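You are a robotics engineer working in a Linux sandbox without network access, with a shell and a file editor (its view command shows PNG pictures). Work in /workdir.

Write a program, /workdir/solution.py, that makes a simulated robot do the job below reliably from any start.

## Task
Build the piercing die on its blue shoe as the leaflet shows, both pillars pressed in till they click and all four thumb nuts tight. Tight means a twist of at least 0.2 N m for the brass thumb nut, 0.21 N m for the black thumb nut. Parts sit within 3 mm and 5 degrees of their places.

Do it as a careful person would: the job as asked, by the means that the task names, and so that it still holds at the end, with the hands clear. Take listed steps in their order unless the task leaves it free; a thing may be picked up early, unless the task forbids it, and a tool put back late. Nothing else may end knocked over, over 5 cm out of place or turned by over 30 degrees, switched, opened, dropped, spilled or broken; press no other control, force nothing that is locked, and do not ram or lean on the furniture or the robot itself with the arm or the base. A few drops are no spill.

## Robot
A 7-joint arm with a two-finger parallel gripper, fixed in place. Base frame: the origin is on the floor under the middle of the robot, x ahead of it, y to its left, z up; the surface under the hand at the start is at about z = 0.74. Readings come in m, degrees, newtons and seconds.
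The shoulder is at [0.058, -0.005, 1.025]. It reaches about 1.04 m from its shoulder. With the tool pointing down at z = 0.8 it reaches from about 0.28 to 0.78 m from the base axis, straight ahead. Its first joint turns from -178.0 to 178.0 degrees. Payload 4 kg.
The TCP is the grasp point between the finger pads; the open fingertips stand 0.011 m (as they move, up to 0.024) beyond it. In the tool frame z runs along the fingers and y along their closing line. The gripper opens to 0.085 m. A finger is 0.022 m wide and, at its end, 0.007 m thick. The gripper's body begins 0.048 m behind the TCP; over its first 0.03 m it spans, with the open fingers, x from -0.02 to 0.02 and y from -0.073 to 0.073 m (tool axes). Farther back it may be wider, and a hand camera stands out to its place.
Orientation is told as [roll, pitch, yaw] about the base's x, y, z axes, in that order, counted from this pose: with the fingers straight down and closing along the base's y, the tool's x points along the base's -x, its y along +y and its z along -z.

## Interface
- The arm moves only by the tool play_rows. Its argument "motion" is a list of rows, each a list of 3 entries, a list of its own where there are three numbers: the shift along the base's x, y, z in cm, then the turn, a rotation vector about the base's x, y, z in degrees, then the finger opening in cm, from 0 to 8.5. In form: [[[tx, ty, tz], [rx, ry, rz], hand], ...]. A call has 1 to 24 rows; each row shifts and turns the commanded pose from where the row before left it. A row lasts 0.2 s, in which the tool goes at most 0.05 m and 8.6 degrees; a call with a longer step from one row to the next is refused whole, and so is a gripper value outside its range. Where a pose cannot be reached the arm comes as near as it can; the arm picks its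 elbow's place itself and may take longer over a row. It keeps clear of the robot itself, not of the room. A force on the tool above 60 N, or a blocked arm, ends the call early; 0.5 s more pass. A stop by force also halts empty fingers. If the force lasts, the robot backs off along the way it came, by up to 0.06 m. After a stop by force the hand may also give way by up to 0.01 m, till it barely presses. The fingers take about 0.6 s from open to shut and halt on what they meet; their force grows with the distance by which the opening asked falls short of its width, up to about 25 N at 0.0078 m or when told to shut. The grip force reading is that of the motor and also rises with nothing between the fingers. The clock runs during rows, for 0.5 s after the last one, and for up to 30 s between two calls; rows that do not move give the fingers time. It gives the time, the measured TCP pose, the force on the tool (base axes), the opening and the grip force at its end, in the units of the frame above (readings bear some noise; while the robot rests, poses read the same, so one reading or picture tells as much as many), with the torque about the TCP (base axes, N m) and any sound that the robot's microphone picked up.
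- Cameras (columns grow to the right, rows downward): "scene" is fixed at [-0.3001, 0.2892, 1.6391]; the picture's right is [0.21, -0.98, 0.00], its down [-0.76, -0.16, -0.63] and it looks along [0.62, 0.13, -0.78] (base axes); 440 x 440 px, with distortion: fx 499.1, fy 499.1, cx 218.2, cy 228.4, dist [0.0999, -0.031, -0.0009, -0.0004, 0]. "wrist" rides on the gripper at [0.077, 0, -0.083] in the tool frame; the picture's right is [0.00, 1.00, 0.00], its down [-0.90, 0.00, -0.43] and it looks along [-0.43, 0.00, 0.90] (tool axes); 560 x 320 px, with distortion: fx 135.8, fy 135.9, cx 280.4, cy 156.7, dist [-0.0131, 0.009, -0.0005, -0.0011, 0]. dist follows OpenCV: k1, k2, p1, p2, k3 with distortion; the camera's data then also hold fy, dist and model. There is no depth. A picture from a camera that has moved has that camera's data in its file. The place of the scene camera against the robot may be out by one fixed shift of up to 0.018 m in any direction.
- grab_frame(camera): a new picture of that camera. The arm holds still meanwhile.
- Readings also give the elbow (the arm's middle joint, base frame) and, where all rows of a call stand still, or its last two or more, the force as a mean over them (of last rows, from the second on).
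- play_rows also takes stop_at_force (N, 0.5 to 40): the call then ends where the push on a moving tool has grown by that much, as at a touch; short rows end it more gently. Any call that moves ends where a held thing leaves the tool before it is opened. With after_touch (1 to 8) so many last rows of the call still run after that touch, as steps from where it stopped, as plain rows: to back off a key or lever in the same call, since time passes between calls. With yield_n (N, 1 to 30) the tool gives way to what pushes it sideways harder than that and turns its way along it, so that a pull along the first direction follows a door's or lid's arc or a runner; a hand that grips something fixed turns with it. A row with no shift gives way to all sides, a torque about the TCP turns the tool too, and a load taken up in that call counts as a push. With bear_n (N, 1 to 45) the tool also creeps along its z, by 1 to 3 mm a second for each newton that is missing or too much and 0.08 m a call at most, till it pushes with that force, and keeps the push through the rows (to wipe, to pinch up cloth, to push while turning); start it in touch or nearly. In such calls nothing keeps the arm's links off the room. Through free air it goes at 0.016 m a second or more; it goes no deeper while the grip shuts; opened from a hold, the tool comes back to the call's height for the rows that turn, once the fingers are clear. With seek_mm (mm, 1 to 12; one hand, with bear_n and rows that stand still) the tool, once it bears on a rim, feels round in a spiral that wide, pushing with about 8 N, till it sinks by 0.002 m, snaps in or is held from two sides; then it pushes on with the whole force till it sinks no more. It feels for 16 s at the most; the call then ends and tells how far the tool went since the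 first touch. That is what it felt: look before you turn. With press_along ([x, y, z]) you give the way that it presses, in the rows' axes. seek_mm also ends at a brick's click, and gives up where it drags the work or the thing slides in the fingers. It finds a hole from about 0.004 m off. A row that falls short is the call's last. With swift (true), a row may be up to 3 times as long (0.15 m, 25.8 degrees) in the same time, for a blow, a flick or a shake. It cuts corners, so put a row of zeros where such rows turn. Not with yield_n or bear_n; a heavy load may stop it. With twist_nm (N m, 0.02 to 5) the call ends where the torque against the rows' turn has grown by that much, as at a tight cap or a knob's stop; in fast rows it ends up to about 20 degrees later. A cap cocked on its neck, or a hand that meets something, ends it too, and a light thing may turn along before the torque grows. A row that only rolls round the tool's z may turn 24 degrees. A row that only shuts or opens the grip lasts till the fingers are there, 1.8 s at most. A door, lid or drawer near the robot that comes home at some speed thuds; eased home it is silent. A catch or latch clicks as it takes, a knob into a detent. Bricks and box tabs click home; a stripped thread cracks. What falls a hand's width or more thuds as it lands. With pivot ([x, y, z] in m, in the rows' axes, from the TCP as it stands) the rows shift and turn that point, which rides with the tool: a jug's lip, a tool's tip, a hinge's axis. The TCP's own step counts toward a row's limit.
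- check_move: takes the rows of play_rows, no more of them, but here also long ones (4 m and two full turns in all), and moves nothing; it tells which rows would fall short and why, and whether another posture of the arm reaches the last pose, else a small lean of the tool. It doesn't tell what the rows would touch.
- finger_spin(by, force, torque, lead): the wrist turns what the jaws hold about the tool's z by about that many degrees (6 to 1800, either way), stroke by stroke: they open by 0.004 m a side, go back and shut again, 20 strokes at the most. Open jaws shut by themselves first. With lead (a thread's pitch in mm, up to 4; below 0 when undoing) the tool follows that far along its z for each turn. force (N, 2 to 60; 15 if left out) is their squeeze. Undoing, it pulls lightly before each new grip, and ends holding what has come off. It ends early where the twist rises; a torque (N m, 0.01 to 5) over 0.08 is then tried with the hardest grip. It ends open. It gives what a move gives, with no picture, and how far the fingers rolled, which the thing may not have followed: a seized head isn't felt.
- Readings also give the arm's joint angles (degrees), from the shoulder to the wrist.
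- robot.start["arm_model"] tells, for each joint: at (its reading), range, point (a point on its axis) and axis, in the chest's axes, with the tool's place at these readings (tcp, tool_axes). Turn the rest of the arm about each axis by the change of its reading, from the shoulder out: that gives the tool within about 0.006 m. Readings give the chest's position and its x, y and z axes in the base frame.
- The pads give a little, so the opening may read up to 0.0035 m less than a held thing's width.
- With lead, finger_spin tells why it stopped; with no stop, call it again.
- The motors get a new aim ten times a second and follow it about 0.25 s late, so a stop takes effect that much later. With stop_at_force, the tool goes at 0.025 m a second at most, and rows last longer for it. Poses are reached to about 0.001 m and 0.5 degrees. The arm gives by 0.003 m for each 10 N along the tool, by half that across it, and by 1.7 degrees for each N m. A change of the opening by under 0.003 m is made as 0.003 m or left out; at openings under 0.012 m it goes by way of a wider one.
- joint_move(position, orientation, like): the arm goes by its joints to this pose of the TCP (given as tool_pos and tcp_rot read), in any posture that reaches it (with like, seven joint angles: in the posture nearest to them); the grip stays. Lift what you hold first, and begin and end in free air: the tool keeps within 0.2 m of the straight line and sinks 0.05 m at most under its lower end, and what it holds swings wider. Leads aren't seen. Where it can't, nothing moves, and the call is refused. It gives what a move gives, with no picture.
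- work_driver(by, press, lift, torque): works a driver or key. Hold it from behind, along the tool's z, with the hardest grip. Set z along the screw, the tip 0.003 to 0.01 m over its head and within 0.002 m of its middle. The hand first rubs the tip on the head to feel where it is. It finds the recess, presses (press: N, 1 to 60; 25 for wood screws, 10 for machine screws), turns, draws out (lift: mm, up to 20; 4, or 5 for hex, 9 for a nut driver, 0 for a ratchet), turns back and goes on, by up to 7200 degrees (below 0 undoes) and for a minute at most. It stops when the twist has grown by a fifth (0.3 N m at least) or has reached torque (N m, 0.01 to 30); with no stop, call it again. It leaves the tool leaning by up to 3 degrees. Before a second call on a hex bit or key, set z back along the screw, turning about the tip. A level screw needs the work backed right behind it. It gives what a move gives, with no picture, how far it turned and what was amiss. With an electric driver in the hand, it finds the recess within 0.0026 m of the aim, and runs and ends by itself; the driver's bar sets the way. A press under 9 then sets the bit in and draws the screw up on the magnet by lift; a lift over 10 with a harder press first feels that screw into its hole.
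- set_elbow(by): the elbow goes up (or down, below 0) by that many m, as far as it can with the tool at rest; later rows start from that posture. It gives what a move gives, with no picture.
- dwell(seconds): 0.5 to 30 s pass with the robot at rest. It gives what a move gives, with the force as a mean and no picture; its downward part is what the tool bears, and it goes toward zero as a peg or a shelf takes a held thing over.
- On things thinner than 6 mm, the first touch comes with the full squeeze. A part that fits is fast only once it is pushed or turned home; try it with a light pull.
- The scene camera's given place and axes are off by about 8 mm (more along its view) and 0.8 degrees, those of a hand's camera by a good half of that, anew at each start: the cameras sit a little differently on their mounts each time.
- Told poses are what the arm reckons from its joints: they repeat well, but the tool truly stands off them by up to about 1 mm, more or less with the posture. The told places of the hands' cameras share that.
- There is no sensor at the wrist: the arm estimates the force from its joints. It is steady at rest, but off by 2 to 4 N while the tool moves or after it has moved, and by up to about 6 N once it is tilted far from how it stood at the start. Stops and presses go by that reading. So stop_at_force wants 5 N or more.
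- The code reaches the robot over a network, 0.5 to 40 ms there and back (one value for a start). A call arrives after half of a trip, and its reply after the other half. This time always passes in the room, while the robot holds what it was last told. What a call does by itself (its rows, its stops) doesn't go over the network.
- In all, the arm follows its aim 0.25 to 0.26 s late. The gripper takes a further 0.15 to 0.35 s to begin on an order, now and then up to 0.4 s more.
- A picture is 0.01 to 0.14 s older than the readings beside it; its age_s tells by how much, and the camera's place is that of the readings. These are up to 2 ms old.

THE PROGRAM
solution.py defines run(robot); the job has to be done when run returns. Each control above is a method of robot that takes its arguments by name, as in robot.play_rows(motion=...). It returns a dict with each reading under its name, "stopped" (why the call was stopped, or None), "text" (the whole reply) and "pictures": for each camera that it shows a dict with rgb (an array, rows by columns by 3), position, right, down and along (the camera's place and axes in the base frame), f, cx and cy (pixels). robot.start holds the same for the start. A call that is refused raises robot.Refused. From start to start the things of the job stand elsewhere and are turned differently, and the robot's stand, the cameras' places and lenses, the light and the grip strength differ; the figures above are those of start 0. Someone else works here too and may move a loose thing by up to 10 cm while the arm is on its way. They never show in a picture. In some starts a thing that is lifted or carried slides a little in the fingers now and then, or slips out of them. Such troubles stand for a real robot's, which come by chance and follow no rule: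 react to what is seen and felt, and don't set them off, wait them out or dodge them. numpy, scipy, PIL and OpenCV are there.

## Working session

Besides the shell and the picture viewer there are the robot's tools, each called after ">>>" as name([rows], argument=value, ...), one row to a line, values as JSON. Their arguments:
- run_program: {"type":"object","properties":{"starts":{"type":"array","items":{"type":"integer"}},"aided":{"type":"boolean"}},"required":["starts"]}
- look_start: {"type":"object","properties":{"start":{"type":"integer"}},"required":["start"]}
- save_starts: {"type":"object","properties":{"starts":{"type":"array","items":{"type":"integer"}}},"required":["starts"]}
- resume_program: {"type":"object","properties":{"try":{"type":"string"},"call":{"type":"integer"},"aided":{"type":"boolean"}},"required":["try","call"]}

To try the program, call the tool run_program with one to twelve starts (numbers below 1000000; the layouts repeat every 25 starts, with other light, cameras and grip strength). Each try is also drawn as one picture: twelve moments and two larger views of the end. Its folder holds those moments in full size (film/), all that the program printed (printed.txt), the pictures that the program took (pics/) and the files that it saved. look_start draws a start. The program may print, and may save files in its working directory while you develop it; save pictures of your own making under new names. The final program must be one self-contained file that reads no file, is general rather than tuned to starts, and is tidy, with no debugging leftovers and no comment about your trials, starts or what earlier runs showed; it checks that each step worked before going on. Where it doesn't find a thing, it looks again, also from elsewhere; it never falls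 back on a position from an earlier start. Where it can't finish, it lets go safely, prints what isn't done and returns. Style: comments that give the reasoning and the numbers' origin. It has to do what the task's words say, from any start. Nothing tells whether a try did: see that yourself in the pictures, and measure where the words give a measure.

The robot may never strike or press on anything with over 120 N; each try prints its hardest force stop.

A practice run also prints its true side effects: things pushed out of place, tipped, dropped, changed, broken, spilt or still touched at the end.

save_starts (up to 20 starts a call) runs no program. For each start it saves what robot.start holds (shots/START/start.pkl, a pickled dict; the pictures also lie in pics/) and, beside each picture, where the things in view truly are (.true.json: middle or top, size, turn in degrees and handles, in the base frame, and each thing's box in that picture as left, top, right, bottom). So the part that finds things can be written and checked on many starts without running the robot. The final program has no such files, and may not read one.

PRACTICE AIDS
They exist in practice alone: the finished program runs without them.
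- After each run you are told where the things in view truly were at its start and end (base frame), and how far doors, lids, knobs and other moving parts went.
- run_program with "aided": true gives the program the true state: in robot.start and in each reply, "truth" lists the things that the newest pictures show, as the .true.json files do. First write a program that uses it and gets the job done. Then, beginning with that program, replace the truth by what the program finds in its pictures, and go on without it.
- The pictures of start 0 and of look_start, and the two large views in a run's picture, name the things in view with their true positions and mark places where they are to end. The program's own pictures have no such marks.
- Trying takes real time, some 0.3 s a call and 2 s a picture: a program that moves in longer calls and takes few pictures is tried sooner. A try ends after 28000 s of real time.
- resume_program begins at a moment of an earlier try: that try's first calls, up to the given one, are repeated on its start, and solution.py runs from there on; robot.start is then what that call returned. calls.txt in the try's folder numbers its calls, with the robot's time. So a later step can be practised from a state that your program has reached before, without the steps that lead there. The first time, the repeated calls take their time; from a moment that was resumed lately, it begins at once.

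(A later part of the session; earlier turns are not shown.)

```bash
cd /workdir; cat dev/src/h_plan.py dev/src/d_shapes.py
```

```text
# ---------------------------------------------------------------------------------------------
# Choosing grasps and views. Each choice has a cost; 1 is about as bad as a lean of 30 degrees.
# ---------------------------------------------------------------------------------------------

MOST_LEAN = 62.0  # beyond this the gripper's base meets the board before the fingers do
HOVER = 0.06  # this far over a grasp, the fingers clear the tallest loose part (55 mm)


class Seat:
    """A part's place on the shoe, and the height over it at which the part begins to go in."""

    def __init__(self, part, place, height, entry):
        self.part, self.entry = part, entry * MM
        self.local = level(np.r_[place, height] * MM)


@dataclasses.dataclass
class Stop:
    """A pose of the tool at which the fingers open or shut, and how wide they are when open."""
    cost: float
    tool: Pose = None
    opening: float = 0.0
    hold: Pose = None  # the tool in the part's frame


@functools.lru_cache(maxsize=None)
def holds_of(part):
    """The ways to take a part as (cost, tool pose in the part's frame), cheapest first. The fingers
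    close along the part's y; turns about its z are tried later."""
    tip, holds = fingertip(part.width), []
    if part.round:
        # The middle of the pinch lies `down` from the top, `back` from the fingertips and `aside`
        # from the middle of the 22 mm wide pads.
        half = part.depth / 2
        pinches = [(0.0, half, half), (0.6, half, np.clip(half - 1.5 * MM, 3 * MM, 6 * MM))]
        if part is PILLAR:
            pinches.append((0.3, 0.05, 5 * MM))
        for (cost, down, back), aside, lean in itertools.product(pinches, (0, 4, -4, 7, -7), range(-170, 181, 10)):
            holds.append((cost + abs(aside) / 7 + abs(lean) / 30, tool_pose(UP * (part.top - down), 0, lean)
                          @ Pose((-aside * MM, 0, back - tip))))
    else:
        for along, less, lean in itertools.product(range(-56, 57, 7), (0, 3 * MM), range(-30, 31, 10)):
            # A leaning pad dips its corner, so it grips that much higher.
            z = part.top - part.depth + less + 0.011 * abs(np.sin(np.radians(lean)))
            hold = tool_pose((along * MM, 0, z), 0, lean) @ Pose((0, 0, -tip))
            holds.append((2 * droop(part, hold) + 200 * less + abs(lean) / 10, hold))
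    return sorted(holds, key=lambda entry: entry[0])


def pinch(part, hold):
    """How far from its middle a plate is held."""
    return hold((0, 0, fingertip(part.width)))[0]


def droop(part, hold):
    """The twist that a plate's weight puts on the pads, as a share of what they safely bear:
    0.15 N m, which is the 0.55 kg die block taken 28 mm from its middle."""
    volume = np.prod(part.solids[0, 2:4]) * part.top
    return 0.0 if part.round else abs(pinch(part, hold)) * volume / (0.028 * 0.064 * 0.022 * 0.016)


def touch_points(part):
    """Places on a part's top with room for the shut fingertips: a plate has one towards each end,
    20 mm from its stud."""
    xs = [0] if part.round else (-0.07, 0.07) if part is HOLDER else (-0.03, 0.03)
    return np.array([[x, 0, part.top] for x in xs])


def spins_of(part):
    return [level((0, 0, 0), yaw) for yaw in range(0, 360, 15 if part.round else 180)]


def best_stop(options, part, others, limit, rise, target=None):
    """The cheapest of the options (cost, tool pose, hold) that costs less than limit. The arm must
    reach it, and rise above it, and the fingers need room both open and shut. They open widely
    round a target, which they have to find, and only a little to let go."""
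    ranked = []
    for cost, tool, hold in options:
        lean = angle_between(tool.axis, -UP)
        if lean <= MOST_LEAN and cost + lean / 60 < limit:
            ranked.append((cost + lean / 60 + max(strain(tool), strain(tool.raised(rise))), tool, hold))
    best = Stop(limit)
    for cost, tool, hold in sorted(ranked, key=lambda entry: entry[0]):
        if cost >= best.cost:
            break
        if hand_gap(tool, part.width, others, MM) < 0:
            continue
        for more, extra in ((0.014, 0.0), (0.007, 0.8)) if target else ((0.008, 0.0), (0.005, 0.5)):
            opening = part.width + more
            if hand_gap(tool, opening, others + [target] * bool(target), MM) >= 0:
                # Room at the sides counts; heights are known better, so they are let off 3 mm.
                room = hand_gap(tool.raised(3 * MM), opening, others, 4 * MM)
                total = cost + extra + 2 * (1 - room / (4 * MM))
                if total < best.cost:
                    best = Stop(total, tool, opening, hold)
    return best if best.tool else None


def frames_of(thing):
    """The thing's pose with its y axis level, if it is round; both ways up, if its ends are alike."""
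    part, pose = thing.shape, thing.pose
    if not part.round:
        return [pose]
    frames = [pose] + [pose @ Pose(UP * part.top, turn([0, 1, 0], 180))] * part.reversible
    return [Pose(frame.p, turn(UP, heading(frame.axis)) @ turn([0, 1, 0], frame.tilt)) for frame in frames]


def plan_carry(thing, world, ends, rise, shunned=()):
    """The cheapest pair of stops to take the thing and to leave it, or None. ends(hold) gives the
    options for leaving it. Grasps close to the shunned ones, which have failed, cost more."""
    part, others = thing.shape, world.obstacles(but=thing)
    best, limit = None, 14.0
    for cost, hold in holds_of(part):
        if cost >= limit:
            break
        if droop(part, hold) > 1:
            continue
        picks = [(frame @ spin @ hold) for frame in frames_of(thing) for spin in spins_of(part)]
        options = [(sum(tool.angle_to(other) < 20 for other in shunned), tool, hold) for tool in picks]
        pick = best_stop(options, part, others, limit - cost, HOVER, thing)
        put = pick and best_stop(ends(hold), part, others, limit - cost - pick.cost, rise)
        if put:
            best, limit = (pick, put), cost + pick.cost + put.cost
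    return best


def at_seat(seat, world):
    """The options for leaving a part at its seat. A nut is screwed on, so its axis must be the
    tool's. The other round parts slide home by themselves, so they can be let go early; a die
    button has to be, as it ends flush with the block. A plate that is held near an end cocks."""
    part, pose = seat.part, world.shoe.pose @ seat.local
    if part in TIGHT:
        early = [seat.entry - 2 * MM]
    else:
        early = np.array((9.5, 11.5) if part is BUTTON else (0.5, 2, 4) if part.round else (0,)) * MM

    def ends(hold):
        if part in TIGHT and (angle_between(hold.axis, -UP) > 1 or abs(hold.p[0]) > MM):
            return []
        if not part.round and abs(pinch(part, hold)) > 0.025:
            return []
        stops = [(rise, pose.raised(rise) @ spin @ hold) for rise in early for spin in spins_of(part)]
        # A nut's first stroke should be long, so it starts with the wrist wound back.
        return [(150 * (rise - early[0]) + (part in TIGHT) * (WRIST_RANGE - wrist_angle(tool)) / 100, tool, hold)
                for rise, tool in stops]
    return ends


def set_aside(thing, world):
    """The options for leaving a thing on a free spot of the board, to take it anew from there. It
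    rights itself from a little over half the tilt at which it would topple. Failing that, it is
    turned as far as the hand can, or laid down again across the arm's reach."""
    part, spots = thing.shape, world.free_spots(but=thing)
    tilt = min(frame.tilt for frame in frames_of(thing))
    safe = 0.55 * np.degrees(np.arctan2(part.solids[-1, 4], part.middle[2]))
    tilts = [(0.0, 0.0), (0.8, safe / 2), (1.6, safe)][:3 if part.round else 1] if part.stands else []
    tilts += [(5 + t / 45, t) for t in (45, 60, 75, 90) if t < tilt - 40 or t == 90 and tilt > 70]

    def ends(hold):
        options = []
        for (cost, t), (rank, spot), yaw in itertools.product(tilts, enumerate(spots), range(0, 360, 30)):
            across = heading(spot - SHOULDER) + 90
            if t == 90 and yaw % 180:
                continue
            pose = Pose(spot, turn(UP, across + yaw) @ turn([0, 1, 0], np.copysign(t, hold.axis[0])))
            pose = pose.raised(spot[2] - pose(part.corners)[:, 2].min())
            if part.round or all(gap(pose(part.corners), 0 * part.corners[:, 0], [other], 0.02) >= 0.02
                                 for other in world.standing() if other is not thing):
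                options.append((cost + 0.2 * rank, pose @ hold, hold))
        return options
    return ends


def plan_drag(thing, world):
    """Stops to slide a plate, taken by an end, to where the fingers have room at its middle."""
    part, others = thing.shape, world.obstacles(but=thing)
    standing, rim = [other for other in world.standing() if other is not thing], thing.pose(part.corners)
    options = [(cost, thing.pose @ spin @ hold, hold) for cost, hold in holds_of(part) for spin in spins_of(part)]
    pick = best_stop(options, part, others, np.inf, HOVER, thing)
    if pick is None:
        return None
    slides = []
    for shift in (bearing(way) * far for way in range(0, 360, 20) for far in (0.015, 0.03)):
        gaps = [gap(rim + t * shift, 0 * rim[:, 0], standing, 0.025) for t in (0, 0.3, 0.6, 1)]
        if np.all(np.diff(gaps) > -0.3 * MM) and world.board.distance(thing.middle + shift - UP * part.middle[2]) < MM:
            slides.append((10 * np.linalg.norm(shift) + 200 * (0.025 - gaps[-1]), pick.tool.shifted(shift), pick.hold))
    put = best_stop(slides, part, others, np.inf, 0.04)
    return put and (pick, put)


def viewpoints(point, height, things, yaws, floor, aheads=(CAMERA_AT[0],)):
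    """Tool poses, cheapest first, that put the point `height` in front of the camera and `ahead`
    to the camera's side of the tool's axis, with all of the hand above floor. The first yaw is the
    preferred one."""
    ranked = []
    for (i, yaw), pitch, ahead in itertools.product(enumerate(yaws), (0, 15, -15, 30, -30), aheads):
        tool = tool_pose(point, yaw, pitch) @ Pose((-ahead, 0, -height - CAMERA_AT[2]))
        tool = tool.raised(max(floor - lowest(tool, FULL_OPEN), 0))
        ranked.append((strain(tool) + 0.1 * i + abs(pitch) / 30, tool))
    for cost, tool in sorted(ranked, key=lambda entry: entry[0]):
        if cost < np.inf and hand_gap(tool, FULL_OPEN, things, 0.02) > 0.015:
            yield tool


def about(yaw):
    return yaw + np.array([0, 15, -15, 30, -30, 60, -60])


def views_round(thing, world):
    """Three close poses that see the thing, unhidden, from directions as different as can be."""
    def merit(tool):
        """Up to 60 degrees apart is good; each cm of distance costs 3 degrees."""
        sight = tool(CAMERA_AT) - point
        return (min([60] + [angle_between(sight, other(CAMERA_AT) - point) for other in chosen])
                - 300 * np.linalg.norm(sight) - 10 * strain(tool) - 0.2 * angle_between(tool.axis, -UP))
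    point, chosen = thing.middle, []
    hiding = [other for other in world.near(point, but=thing) if other.distance(point) > 4 * MM]
    tools = [tool for tool in viewpoints(point, 0.15, world.obstacles(), range(0, 360, 30),
                                         world.board.pose.p[2] + 0.035, (0.02, 0.077, 0.13))
             if not any(other.hides(tool(CAMERA_AT), point[None], 3 * MM)[0] for other in hiding)]
    for _ in range(3 if tools else 0):
        chosen.append(max(tools, key=merit))
    return sorted(chosen, key=wrist_angle)
# ---------------------------------------------------------------------------------------------
# Shapes. Sizes are in mm, measured on the parts with the hand camera and the gripper.
# ---------------------------------------------------------------------------------------------


def box(length, width, low, high, x=0.0, y=0.0):
    return np.array([x, y, length / 2, width / 2, 0.0, low, high]) * MM


def rod(radius, low, high, x=0.0, y=0.0):
    return np.array([x, y, 0.0, 0.0, radius, low, high]) * MM


def bores(radius, z, places):
    return [rod(radius, z, z, x, y) for x, y in places]


def row(*xs):
    return [(x, 0.0) for x in xs]


def ring_points(solid, z, spacing):
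    """Points round a box or rod at height z, and the direction of its outline there."""
    x, y, hx, hy, radius = solid[:5]
    if radius:
        count = max(12, int(2 * np.pi * radius / spacing))
        a = np.arange(count) * 2 * np.pi / count
        return (np.c_[x + radius * np.cos(a), y + radius * np.sin(a), 0 * a + z],
                np.c_[-np.sin(a), np.cos(a), 0 * a])
    corners = np.array([[x - hx, y - hy, z], [x + hx, y - hy, z], [x + hx, y + hy, z], [x - hx, y + hy, z]])
    sides = [line_points(corners[i - 1], corners[i], spacing) for i in range(4)]
    return tuple(np.vstack(part) for part in zip(*sides))


def rim_of(solid, z):
    """Points whose hull is the outline of a box or rod at height z."""
    x, y, hx, hy, radius = solid[:5]
    return ring_points(solid, z, 4 * MM)[0] if radius else box_corners((x - hx, x + hx), (y - hy, y + hy), [z])


def line_points(a, b, spacing):
    count = max(1, int(round(np.linalg.norm(b - a) / spacing)))
    return a + ((np.arange(count) + 0.5) / count)[:, None] * (b - a), np.tile(unit(b - a), (count, 1))


def skin_points(solid, spacing):
    """Points all over the surface of a box or rod."""
    x, y, hx, hy, radius, low, high = solid
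    if not radius:
        ranges = (x - hx, x + hx), (y - hy, y + hy), (low, high)
        axes = [np.linspace(a, b, int(np.ceil((b - a) / spacing)) + 1) for a, b in ranges]
        points = np.stack(np.meshgrid(*axes), -1).reshape(-1, 3)
        return points[np.any((points == points.min(0)) | (points == points.max(0)), 1)]
    heights = np.linspace(low, high, int(np.ceil((high - low) / spacing)) + 1)
    walls = [ring_points(solid, z, spacing)[0] for z in heights]
    ends = [ring_points(np.r_[x, y, 0, 0, r], z, spacing)[0]
            for r in np.arange(radius - spacing, 0, -spacing) for z in (low, high)]
    return np.vstack(walls + ends)


class Shape:
    """Upright boxes and rods in a thing's own axes, with the rims of its holes."""

    def __init__(self, name, colour, solids, rims=(), spacing=3.0):
        self.name, self.colour = name, colour
        self.solids, self.spacing = np.array(solids), spacing * MM
        self.round = bool(self.solids[:, 4].all())
        reach = self.solids[:, 2:4] + self.solids[:, 4:5]
        self.low = np.r_[(self.solids[:, :2] - reach).min(0), self.solids[:, 5].min()]
        self.high = np.r_[(self.solids[:, :2] + reach).max(0), self.solids[:, 6].max()]
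        self.middle = (self.low + self.high) / 2
        self.size = self.high - self.low
        self.radius = np.linalg.norm(self.size) / 2
        lines = [ring_points(s, z, self.spacing) for s in self.solids for z in s[5:]]
        lines += [ring_points(rim, rim[5], min(self.spacing, 3 * MM)) for rim in rims]
        for x, y, hx, hy, _, low, high in self.solids[self.solids[:, 4] == 0]:
            lines += [line_points(corner + low * UP, corner + high * UP, self.spacing)
                      for corner in box_corners((x - hx, x + hx), (y - hy, y + hy), (0,))]
        self.points, self.tangents = (np.vstack(part) for part in zip(*lines))

    def skin(self):
        return np.vstack([skin_points(solid, 5 * MM) for solid in self.solids])

    def corners(self):
        """The points that it can rest on."""
        return np.vstack([ring_points(solid, z, 4 * MM)[0] for solid in self.solids for z in solid[5:]])

    def distance(self, points):
        """From the points (own axes) to the surface; below 0 inside."""
        nearest = np.inf
        for x, y, hx, hy, radius, low, high in self.solids:
            u, v = np.abs(points[..., 0] - x) - hx, np.abs(points[..., 1] - y) - hy
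            side = np.hypot(np.maximum(u, 0), np.maximum(v, 0)) + np.minimum(np.maximum(u, v), 0) - radius
            end = np.maximum(low - points[..., 2], points[..., 2] - high)
            nearest = np.minimum(nearest, np.hypot(np.maximum(side, 0), np.maximum(end, 0))
                                 + np.minimum(np.maximum(side, end), 0))
        return nearest

    def blocks(self, eye, points, grow=-0.15 * MM):
        """Whether the shape is in the way from the eye to each point (own axes). It is shrunk a
        little so that it does not hide its own edges."""
        ray = points - eye
        ray = np.where(np.abs(ray) < 1e-9, 1e-9, ray)
        hit = np.zeros(ray.shape[:-1], bool)
        for x, y, hx, hy, radius, low, high in self.solids:
            half = np.array([hx + radius, hy + radius, (high - low) / 2]) + grow
            start = eye - [x, y, (low + high) / 2]
            a, b = (-half - start) / ray, (half - start) / ray
            enter, leave = np.minimum(a, b).max(-1), np.maximum(a, b).min(-1)
            if radius:
                squared = np.sum(ray[..., :2] ** 2, -1)
                closest = -np.sum(start[..., :2] * ray[..., :2], -1) / squared
                chord = closest ** 2 - (np.sum(start[..., :2] ** 2, -1) - half[0] ** 2) / squared
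                chord = np.where(chord > 0, np.sqrt(np.abs(chord)), -1.0)
                enter, leave = np.maximum(enter, closest - chord), np.minimum(leave, closest + chord)
            hit |= np.maximum(enter, 0) < np.minimum(leave, 1)
        return hit

    def outline(self, eyes):
        """Edge points and their directions as seen from each of the eyes (own axes, shape (n, 3)):
        the fixed edges and the flanks of the rods. Also tells which of them are in sight."""
        points = [np.broadcast_to(self.points, (len(eyes),) + self.points.shape)]
        for x, y, _, _, radius, low, high in self.solids[self.solids[:, 4] > 0]:
            towards = eyes[:, :2] - [x, y]
            spread = np.arccos(np.minimum(radius / np.linalg.norm(towards, axis=1), 1))
            heights = line_points(low * UP, high * UP, self.spacing)[0]
            for side in (1, -1):
                a = np.arctan2(towards[:, 1], towards[:, 0]) + side * spread
                points.append(np.c_[x + radius * np.cos(a), y + radius * np.sin(a), 0 * a][:, None] + heights)
        points = np.concatenate(points, 1)
        tangents = np.vstack([self.tangents, np.tile(UP, (points.shape[1] - len(self.tangents), 1))])
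        return points, tangents, ~self.blocks(eyes[:, None], points)


class Part(Shape):
    """A part of the die; its frame is on the face that it will sit on. The fingers take its first
    solid, `depth` mm down from the top."""

    def __init__(self, name, colour, solids, rims=(), spacing=3.0, depth=8.0):
        super().__init__(name, colour, solids, rims, spacing)
        _, _, _, half_width, radius, self.foot, self.top = self.solids[0]
        self.width, self.depth = 2 * (half_width + radius), depth * MM
        self.reversible = len(solids) == 1 and self.round
        self.stands = self.low[2] == 0  # those with a shaft need a hole to stand in


class Thing:
    def __init__(self, shape, pose):
        self.shape, self.pose = shape, pose

    @property
    def middle(self):
        return self.pose(self.shape.middle)

    def distance(self, points):
        return self.shape.distance((points - self.pose.p) @ self.pose.R)

    def hides(self, eye, points, grow=0.0):
        own = self.pose.inv()
        return self.shape.blocks(own(eye), own(points), grow)


# The shoe's frame is on its top face: x along it, y towards the stop pin, away from the stripe.
SHOE = Shape("shoe", "blue", [box(250, 110, -22, 0), box(229, 6.4, 0, 1, y=-48.4),
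                              rod(3.9, 0, 39, -50), rod(3.9, 0, 39, 50)],
             bores(9.1, 0, row(-100, 100)) + bores(2.6, 0, [(0, 32)]), spacing=6)
STRIPE = Shape("stripe", "brass", SHOE.solids[1:2], spacing=50)
BOARD = Shape("board", None, [box(800, 370, -12, 0)], spacing=15)
TABLE = Shape("table", None, [box(3000, 3000, -50, 0)], spacing=500)
RACK = Shape("rack", "rack", [box(195, 125, -30, 0)], spacing=6)
# The leaflet's frame is on its foot line, with z up along its face, which leans back by 30 degrees.
LEAFLET = Shape("leaflet", None, [box(460, 150, 0, 320, y=75)], spacing=100)

PIN = Part("stop pin", "grey", [rod(7, 0, 22), rod(2.5, -16, 0)], depth=19)
BLOCK = Part("die block", "grey", [box(128, 44, 0, 16)],
             bores(3.7, 16, row(-50, 50)) + bores(7.7, 16, row(-26, 0, 26)), spacing=5, depth=14)
BUTTON = Part("die button", "brass", [rod(7.8, 0, 16)], bores(3.2, 16, row(0)) + bores(3.2, 0, row(0)))
STRIPPER = Part("stripper plate", "grey", [box(128, 36, 0, 13)],
                bores(3.7, 13, row(-50, 50)) + bores(3.2, 13, row(-26, 0, 26)), spacing=5, depth=11)
BRASS_NUT = Part("brass thumb nut", "brass", [rod(12.8, 5, 14), rod(8, 0, 5)],
                 bores(3.5, 14, row(0)) + bores(3.5, 0, row(0)), depth=12)
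PILLAR = Part("guide pillar", "grey", [rod(9.2, 5, 105), rod(15, 0, 5), rod(9, -18, 0)], spacing=4, depth=40)
SPRING = Part("die spring", "red", [rod(15.5, 0, 55)], bores(10.2, 55, row(0)) + bores(10.2, 0, row(0)),
              spacing=4, depth=20)
HOLDER = Part("punch holder", "blue", [box(240, 46, 0, 18), rod(3.9, 18, 46, -50), rod(3.9, 18, 46, 50)],
              bores(9.4, 18, row(-100, 100)) + bores(2.7, 18, row(-26, 0, 26)), spacing=6, depth=16)
PUNCH = Part("piercing punch", "grey", [rod(6.5, 0, 10), rod(2.5, -56, 0)], depth=9)
SHANK = Part("shank plate", "grey", [box(128, 36, 0, 20), rod(12, 20, 55)],
             bores(3.7, 20, row(-50, 50)), spacing=5, depth=17)
BLACK_NUT = Part("black thumb nut", "black", [rod(14.8, 5, 14), rod(9, 0, 5)],
                 bores(3.5, 14, row(0)) + bores(3.5, 0, row(0)), depth=12)

TIGHT = {BRASS_NUT: 0.2, BLACK_NUT: 0.21}  # N m, from the task

# The rack's holes, and how high a part's frame stands over the rack when it is in its hole (mm).
RACK_PLACES = [(PIN, (72.5, 32.5, 0)), (PILLAR, (7.5, 32.5, 0)), (PILLAR, (-62.5, 32.5, 0)),
               (PUNCH, (52.5, -37.5, 26)), (PUNCH, (-7.5, -37.5, 26)), (PUNCH, (-67.5, -37.5, 26))]

# The leaflet's steps: the part, its places on the shoe, the height of its seat, and how far over
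# the seat it begins to go into its hole or onto its studs (all in mm).
STEPS = [(PIN, [(0, 32)], 0, 16), (BLOCK, row(0), 0, 39), (BUTTON, row(-26, 0, 26), 0, 16),
         (STRIPPER, row(0), 16, 23), (BRASS_NUT, row(-50, 50), 29, 10), (PILLAR, row(-100, 100), 0, 18),
         (SPRING, row(-100, 100), 5, 100), (HOLDER, row(0), 60, 45), (PUNCH, row(-26, 0, 26), 78, 56),
         (SHANK, row(0), 78, 28), (BLACK_NUT, row(-50, 50), 98, 8)]
```

```bash
cd /workdir; cat dev/src/c_view.py dev/src/e_fit.py
```

```text
# ---------------------------------------------------------------------------------------------
# Pictures
# ---------------------------------------------------------------------------------------------


def box_corners(x, y, z):
    return np.array([[a, b, c] for a in x for b in y for c in z], float)


def finger_boxes(width):
    """Boxes (x, y and z range, tool frame) round one finger and its links, from the data sheet
    and the hand camera's own view of them."""
    inner, tip = width / 2, fingertip(width)
    return [((-0.011, 0.011), (inner, inner + 0.0075), (tip - 0.019, tip)),
            ((-0.008, 0.008), (inner + 0.0075, inner + 0.0105), (tip - 0.019, tip - 0.007)),
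            ((-0.011, 0.011), (inner, inner + 0.014), (tip - 0.042, tip - 0.019)),
            ((-0.0195, 0.0195), (inner + 0.001, inner + 0.014), (-0.05, tip - 0.038)),
            ((-0.0135, 0.0135), (inner + 0.014, inner + 0.031), (tip - 0.058, tip - 0.043)),
            ((-0.008, 0.008), (inner + 0.014, min(inner + 0.05, 0.073)), (-0.05, tip - 0.056)),
            ((-0.02, 0.02), (0.0, 0.063 + 0.12 * width), (-0.095, -0.05))]


class View:
    """One picture with its camera. `mount` corrects the told data of the hand camera: its place
    (3), its turn (3), its focal length and the middle of its picture (2)."""

    def __init__(self, picture, tool=None, width=FULL_OPEN, mount=np.zeros(9)):
        self.rgb = np.array(picture["rgb"][..., :3], np.float32)
        u, _, vt = np.linalg.svd(np.array([picture["right"], picture["down"], picture["along"]], float).T)
        self.told = Pose(picture["position"], u @ vt)
        self.lens = np.array([picture["f"], picture.get("fy", picture["f"]), picture["cx"], picture["cy"]], float)
        self.dist = np.array(picture.get("dist", np.zeros(5)), float)
        self.tool, self.width, self.layers = tool, width, {}
        self.size = np.array(self.rgb.shape[1::-1])
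        self.remount(mount)

    def remount(self, mount):
        self.mount, self.camera = mount, self.told.nudged(mount[:6])
        self.focal, self.centre = self.lens[:2] + mount[6], self.lens[2:] + mount[7:]
        self.__dict__.pop("free", None)
        return self

    def free(self):
        """1 where the gripper hides nothing."""
        free = np.zeros(self.rgb.shape[:2], np.uint8)
        free[2:-2, 2:-2] = 1
        if self.tool is not None:
            for x, y, z in finger_boxes(self.width):
                for side in (1, -1):
                    corners = self.project(self.tool(box_corners(x, side * np.array(y), z)))
                    cv2.fillConvexPoly(free, cv2.convexHull(np.clip(corners, -2e3, 2e3).round().astype(np.int32)), 0)
            free[int(self.centre[1] + 0.68 * self.focal[1]):] = 0
        return cv2.erode(free, np.ones((3, 3), np.uint8))

    def project(self, points):
        q = (np.asarray(points, float) - self.camera.p) @ self.camera.R
        x, y = np.moveaxis(q[..., :2] / np.maximum(q[..., 2:], 1e-3), -1, 0)
        k1, k2, p1, p2 = self.dist[:4]
        # The lens polynomial folds back far outside the picture, so it is held there.
        r2 = np.minimum(x * x + y * y, 1.2 * np.sum((self.size / 2 / self.focal) ** 2))
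        gain = 1 + k1 * r2 + k2 * r2 * r2 + np.clip(2 * (p1 * y + p2 * x), -0.1, 0.1)
        return np.stack([x * gain + p2 * r2, y * gain + p1 * r2], -1) * self.focal + self.centre

    def rays(self, pixels):
        matrix = np.array([[self.focal[0], 0, self.centre[0]], [0, self.focal[1], self.centre[1]], [0, 0, 1]])
        xy = cv2.undistortPoints(np.asarray(pixels, float).reshape(-1, 1, 2), matrix, self.dist)[:, 0]
        return unit(np.c_[xy, np.ones(len(xy))] @ self.camera.R.T)

    def onto(self, pixels, z):
        """Where the pixels' rays meet the level plane at z."""
        rays = self.rays(pixels)
        return self.camera.p + rays * ((z - self.camera.p[2]) / np.minimum(rays[:, 2:], -1e-3))

    def sample(self, pixels, image=None, how=cv2.INTER_LINEAR):
        """The image's values at the pixels (the picture's own by default)."""
        image = self.rgb if image is None else image
        grid = np.clip(pixels, -1e4, 1e4).astype(np.float32)
        count = grid.size // 2
        # remap wants a map of fewer than 32767 rows and columns.
        rows = np.resize(grid, (count // 1024 + 1, 1024, 2))
        values = cv2.remap(image, rows, None, how).reshape((-1,) + image.shape[2:])
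        return values[:count].reshape(grid.shape[:-1] + image.shape[2:])

    def slopes(self):
        """The colour structure tensor (xx, xy, yy), relative to the brightness around."""
        smooth = cv2.GaussianBlur(self.rgb, (0, 0), 0.6)
        scale = 8 * (cv2.GaussianBlur(self.rgb.mean(2), (0, 0), 2)[..., None] + 25)
        dx, dy = cv2.Sobel(smooth, -1, 1, 0) / scale, cv2.Sobel(smooth, -1, 0, 1) / scale
        return np.dstack([(dx * dx).sum(2), (dx * dy).sum(2), (dy * dy).sum(2)])

    def tint(self):
        """log(red / green) and log(green / blue), which are the same in light and shade, and log(green)."""
        logs = np.log(cv2.GaussianBlur(self.rgb, (0, 0), 0.7) + 8)
        return np.dstack([logs[..., :2] - logs[..., 1:], logs[..., 1]])

    def colours(self, wood):
        """Tells the materials apart by their tint against that of the board, which takes out the
        camera's colour cast. The two ratios differ from the board's by about: table -0.06 -0.11,
        rack 0.07 0.03, steel -0.18 -0.3, black -0.21 -0.39, blue -0.4 -0.57, brass 0 0.3, red 0.7 -0.2."""
        red, yellow, light = np.moveaxis(self.tint - wood, -1, 0)
        pale = -(red + yellow)
        blue = ramp(pale, 0.72, 0.85)
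        grey = ramp(pale, 0.28, 0.4) * (1 - blue)
        self.layers = {"red": ramp(red, 0.25, 0.45), "brass": ramp(yellow - 0.5 * red, 0.08, 0.22), "blue": blue,
                       "grey": grey, "black": grey * ramp(-light, 0.15, 0.4), "board": ramp(-pale, -0.12, -0.06),
                       "rack": ramp(red, 0.02, 0.06) * ramp(-red, -0.3, -0.2)}
        return self

    def clear_of(self, things):
        """1 where none of the things is in the picture."""
        clear = np.ones(self.rgb.shape[:2], np.uint8)
        for thing in things:
            for solid in thing.shape.solids:
                points = thing.pose(np.vstack([rim_of(solid, z) for z in np.linspace(*solid[5:], 5)]))
                points = points[(points - self.camera.p) @ self.camera.axis > 0.01]
                if len(points):
                    cv2.fillConvexPoly(clear, cv2.convexHull(self.project(points).round().astype(np.int32)), 0)
        return cv2.erode(clear, np.ones((3, 3), np.uint8))

    def sees(self, pixels):
        return self.sample(pixels, self.free, cv2.INTER_NEAREST) > 0

    def pixel_size(self, point):
        return np.linalg.norm(point - self.camera.p) / self.focal[0]


class Grid:
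    """A level map: cell (row, column) lies at frame([column, row] * cell - half)."""

    def __init__(self, frame, half, cell):
        self.frame, self.cell = frame, cell
        self.half = np.round(np.array(half) / cell) * cell
        x, y = (np.arange(-h, h + cell / 2, cell) for h in self.half)
        self.local = np.stack(np.meshgrid(x, y), -1)

    def points(self, z):
        points = self.local @ self.frame.R[:, :2].T + self.frame.p
        points[..., 2] = z
        return points

    def at(self, column_row, z):
        return self.frame(np.r_[np.array(column_row) * self.cell - self.half, 0.0]) * [1, 1, 0] + z * UP

    def warp(self, view, image, z):
        """The image as if it were painted on the level plane at z, and where that is in view."""
        pixels = view.project(self.points(z))
        return view.sample(pixels, image), view.sees(pixels)

    def fuse(self, views, images, z):
        """One map from several views; each place comes from those that see it most from above."""
        total, weights = 0.0, 1e-20
        for view, image in zip(views, images):
            values, seen = self.warp(view, image, z)
            weight = seen * unit(view.camera.p - self.points(z))[..., 2] ** 16
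            total, weights = total + values * weight, weights + weight
        return (total / weights).astype(np.float32)


def ramp(value, low, high):
    return np.clip((value - low) / (high - low), 0, 1).astype(np.float32)


def blueness(rgb):
    """Above 0 on blue paint, about -0.05 on steel and -0.25 on wood, whatever the brightness."""
    return (rgb[..., 2] - rgb[..., 0]) / (rgb.sum(-1) + 20)


def best_matches(grid, z, layer, paint, reach, yaws, count=1):
    """Slides a pattern over a map. paint(x, y) gives its weights in the thing's own axes, out to
    reach. Returns the poses and scores of the best matches that lie apart from each other."""
    steps = np.arange(-int(reach / grid.cell), int(reach / grid.cell) + 1) * grid.cell
    u, v = np.meshgrid(steps, steps)
    scores = np.array([cv2.filter2D(layer, -1, paint(c * u + s * v, c * v - s * u).astype(np.float32),
                                    borderType=cv2.BORDER_CONSTANT) for c, s, _ in map(bearing, yaws)])
    best, matches = scores.max(0), []
    for _ in range(count):
        _, score, _, cell = cv2.minMaxLoc(best)
        matches.append((level(grid.at(cell, z), grid.frame.yaw + yaws[scores[:, cell[1], cell[0]].argmax()]), score))
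        cv2.circle(best, cell, int(np.clip(0.5 * reach, 0.012, 0.03) / grid.cell), -1.0, -1)
    return matches


def mean_over(mask):
    return mask / max(mask.sum(), 1)


def inside(x, y, length, width, margin=0.0):
    return (np.abs(x) < length / 2 + margin) & (np.abs(y) < width / 2 + margin)
# ---------------------------------------------------------------------------------------------
# Fitting shapes to the edges in pictures
# ---------------------------------------------------------------------------------------------

NO_SHIFT = np.zeros((1, 3))


class Edges:
    """The edges of a thing in one view, each paired with the nearest step in colour."""

    def __init__(self, view, thing, radius, others=()):
        self.view = view
        eye = view.camera.p
        points, tangents, visible = thing.shape.outline(thing.pose.inv()(eye)[None])
        points, tangents = points[0, visible[0]], tangents[visible[0]]
        world = thing.pose(points)
        pixels = view.project(world)
        along = view.project(thing.pose(points + 0.1 * MM * tangents)) - pixels
        # An edge that points at the camera has no direction in the picture.
        keep = view.sees(pixels) & (np.linalg.norm(along, axis=1) * view.pixel_size(thing.middle) > 0.03 * MM)
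        for other in others:
            if other is not thing and keep.any():
                keep &= ~other.hides(eye, world + unit(eye - world) * MM)
        self.expected = int(keep.sum())
        points, pixels, normals = points[keep], pixels[keep], unit(along[keep])[:, ::-1] * [1, -1]
        offsets, found = self.steps(view, pixels, normals, radius)
        self.points, self.normals = points[found], normals[found]
        self.pixels = (pixels + offsets[:, None] * normals)[found]

    @staticmethod
    def steps(view, pixels, normals, radius):
        """How far along each normal the colour changes fastest, and whether that is a clear step."""
        if not len(pixels):
            return np.zeros(0), np.zeros(0, bool)
        s = np.arange(-radius - 1, radius + 1.01, 0.25)
        profile = view.sample(pixels[:, None] + s[:, None] * normals[:, None], how=cv2.INTER_CUBIC)
        slope = cv2.GaussianBlur(np.linalg.norm(profile[:, 4:] - profile[:, :-4], axis=2), (5, 1), 1.2)
        s = s[3:-3]
        before, here, after = slope[:, :-2], slope[:, 1:-1], slope[:, 2:]
        peaks = np.where((here >= before) & (here > after), here * np.exp(-0.5 * (s / radius) ** 2), 0)
        best = np.arange(len(pixels)), peaks.argmax(1)
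        a, b, c = before[best], here[best], after[best]
        offsets = s[best[1]] + 0.25 * np.clip((a - c) / (2 * (a - 2 * b + c) - 1e-9), -1, 1)
        # The grain of the wood changes a pixel by up to about 6 % from its neighbour.
        return offsets, (peaks[best] > 0) & (b > 3 + 0.08 * profile.mean((1, 2)))

    def misses(self, pose):
        """In pixels, across the edges."""
        return np.sum((self.view.project(pose(self.points)) - self.pixels) * self.normals, 1)


def evidence(view, thing, shifts, others):
    """For each shift of the thing, sums and counts over its edge points in sight: how well they lie
    on steps in colour that run their way, and how much of its colour is just inside and just
    outside of its outline."""
    eye, own = view.camera.p, thing.pose.inv()(view.camera.p)
    points, tangents, visible = thing.shape.outline(own[None])
    points, tangents = points[0, visible[0]], tangents[visible[0]]
    keep = np.ones(len(points), bool)
    for other in others:
        keep &= ~other.hides(eye, thing.pose(points + unit(own - points) * 2 * MM))
    points, tangents = points[keep], tangents[keep]
    tx, ty = unit(view.project(thing.pose(points + 0.1 * MM * tangents)) - view.project(thing.pose(points))).T
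    pixels = view.project(thing.pose(points) + shifts[:, None])
    xx, xy, yy = np.moveaxis(view.sample(pixels, view.slopes), -1, 0)
    across = np.sqrt(np.maximum((ty * ty - tx * tx) * (xx - yy) - 4 * tx * ty * xy, 0))
    seen = view.sees(pixels)
    sums = [(np.sum(seen * across / (across + 0.1), 1), seen.sum(1))]
    if thing.shape.colour not in view.layers:
        return np.array(sums + [np.zeros_like(sums[0])] * 2)
    aside = unit(np.cross(tangents, own - points)) * 1.5 * view.pixel_size(thing.middle)
    beside = np.stack([points + aside, points - aside])
    covered = thing.shape.blocks(own, own + 3 * (beside - own), 0.0)
    on_outline = covered[0] != covered[1]
    for side in (covered & on_outline, ~covered & on_outline):
        values = view.sample(view.project(thing.pose(beside[side]) + shifts[:, None]), view.layers[thing.shape.colour])
        weights = seen[:, np.nonzero(side)[1]]
        sums.append((np.sum(values * weights, 1), weights.sum(1)))
    return np.array(sums)


def search(things, views, shifts, others=(), ground=None):
    """The best of the things (poses of one shape), each tried with all the shifts, and its score:
    about 0.6 for a thing that is there, under 0.3 for none. With a ground, they rest on it."""
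    best = (things[0], -1.0)
    for thing in things if views else ():
        moves = shifts if ground is None else ground.rest(thing, shifts)
        # What is hidden is worked out once, in the middle of the shifts.
        central = moves[np.linalg.norm(shifts, axis=1).argmin()]
        thing = Thing(thing.shape, thing.pose.shifted(central))
        sums, counts = np.sum([evidence(view, thing, moves - central, others) for view in views], 0).swapaxes(0, 1)
        edge, within, without = sums / (counts + 0.1 * counts.max(1, keepdims=True) + 3)
        scores = 0.7 * edge + 0.3 * (within - without) if counts[1].any() else edge
        if scores.max() > best[1]:
            best = (Thing(thing.shape, thing.pose.shifted(moves[scores.argmax()] - central)), scores.max())
    return best


def lattice(reach, step, heights=(0.0,)):
    """Level shifts within reach."""
    steps = np.arange(-round(reach / step), round(reach / step) + 1) * step
    shifts = box_corners(steps, steps, heights)
    return shifts[np.hypot(shifts[:, 0], shifts[:, 1]) < reach + step / 2]


def solve(misses, slack, start, radius):
    """Robust least squares for a step whose parts are expected to be within slack (0: fixed)."""
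    free = slack > 0

    def spread(x):
        step = np.zeros(len(slack))
        step[free] = x * slack[free]
        return step

    def residuals(x):
        scaled = misses(spread(x)) / (radius / 5)
        return np.r_[np.sign(scaled) * np.sqrt(np.log1p(scaled ** 2)), x]

    return spread(least_squares(residuals, start[free] / slack[free], max_nfev=12).x)


def slack_of(shift_mm, turn_degrees):
    return np.r_[np.broadcast_to(shift_mm, 3) * MM, np.radians(np.broadcast_to(turn_degrees, 3))]


def refine(thing, views, slack, others=(), radii=(3, 2, 1.5), axes=None):
    """Fits the thing's pose to the views; it may move by about slack in the given axes (its own by
    default). Returns the pose and the share of its edges that lie within 0.7 px of a step."""
    axes = axes or Pose(thing.middle, thing.pose.R)
    carried = axes.inv() @ thing.pose
    step, pose = np.zeros(6), thing.pose
    for radius in radii:
        edges = [Edges(view, Thing(thing.shape, pose), radius, [o for o in others if o is not thing])
                 for view in views]
        step = solve(lambda x: np.concatenate([e.misses(axes.nudged(x) @ carried) for e in edges]),
                     slack, step, radius)
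        pose = axes.nudged(step) @ carried
    close = sum(np.sum(np.abs(e.misses(pose)) < 0.7) for e in edges)
    return pose, close / max(sum(e.expected for e in edges), 8)


def calibrate(shoe, views):
    """Fits the shoe's place (its height is known) and the hand camera's mount together, and
    returns the mount. The mount turns with the hand and the shoe does not, so views from
    several sides tell the two apart."""
    def misses(x):
        shoe.pose = start.nudged(x[:6])
        for view in views:
            view.remount(x[6:])
        return np.concatenate([e.misses(shoe.pose) for e in edges])

    slack = np.r_[slack_of((20, 20, 0), (0, 0, 10)), slack_of(5, 1), 1, 1, 1]
    start, step = shoe.pose, np.r_[np.zeros(6), views[0].mount]
    # Until the mount is known, the shoe seems to be somewhere else in each view.
    seeming = [search([shoe], [view], lattice(0.024, 0.002, np.arange(-4, 5) * 0.003))[0] for view in views]
    edges = [Edges(view, Thing(SHOE, refine(guess, [view], slack_of(4, 1))[0]), 1.5)
             for view, guess in zip(views, seeming)]
    for radius in (30, 8, 3, 1.5, 1.5):
        step = solve(misses, slack, step, radius)
        misses(step)
        if radius <= 3:
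            edges = [Edges(view, shoe, 1.5) for view in views]
    return step[6:]
```

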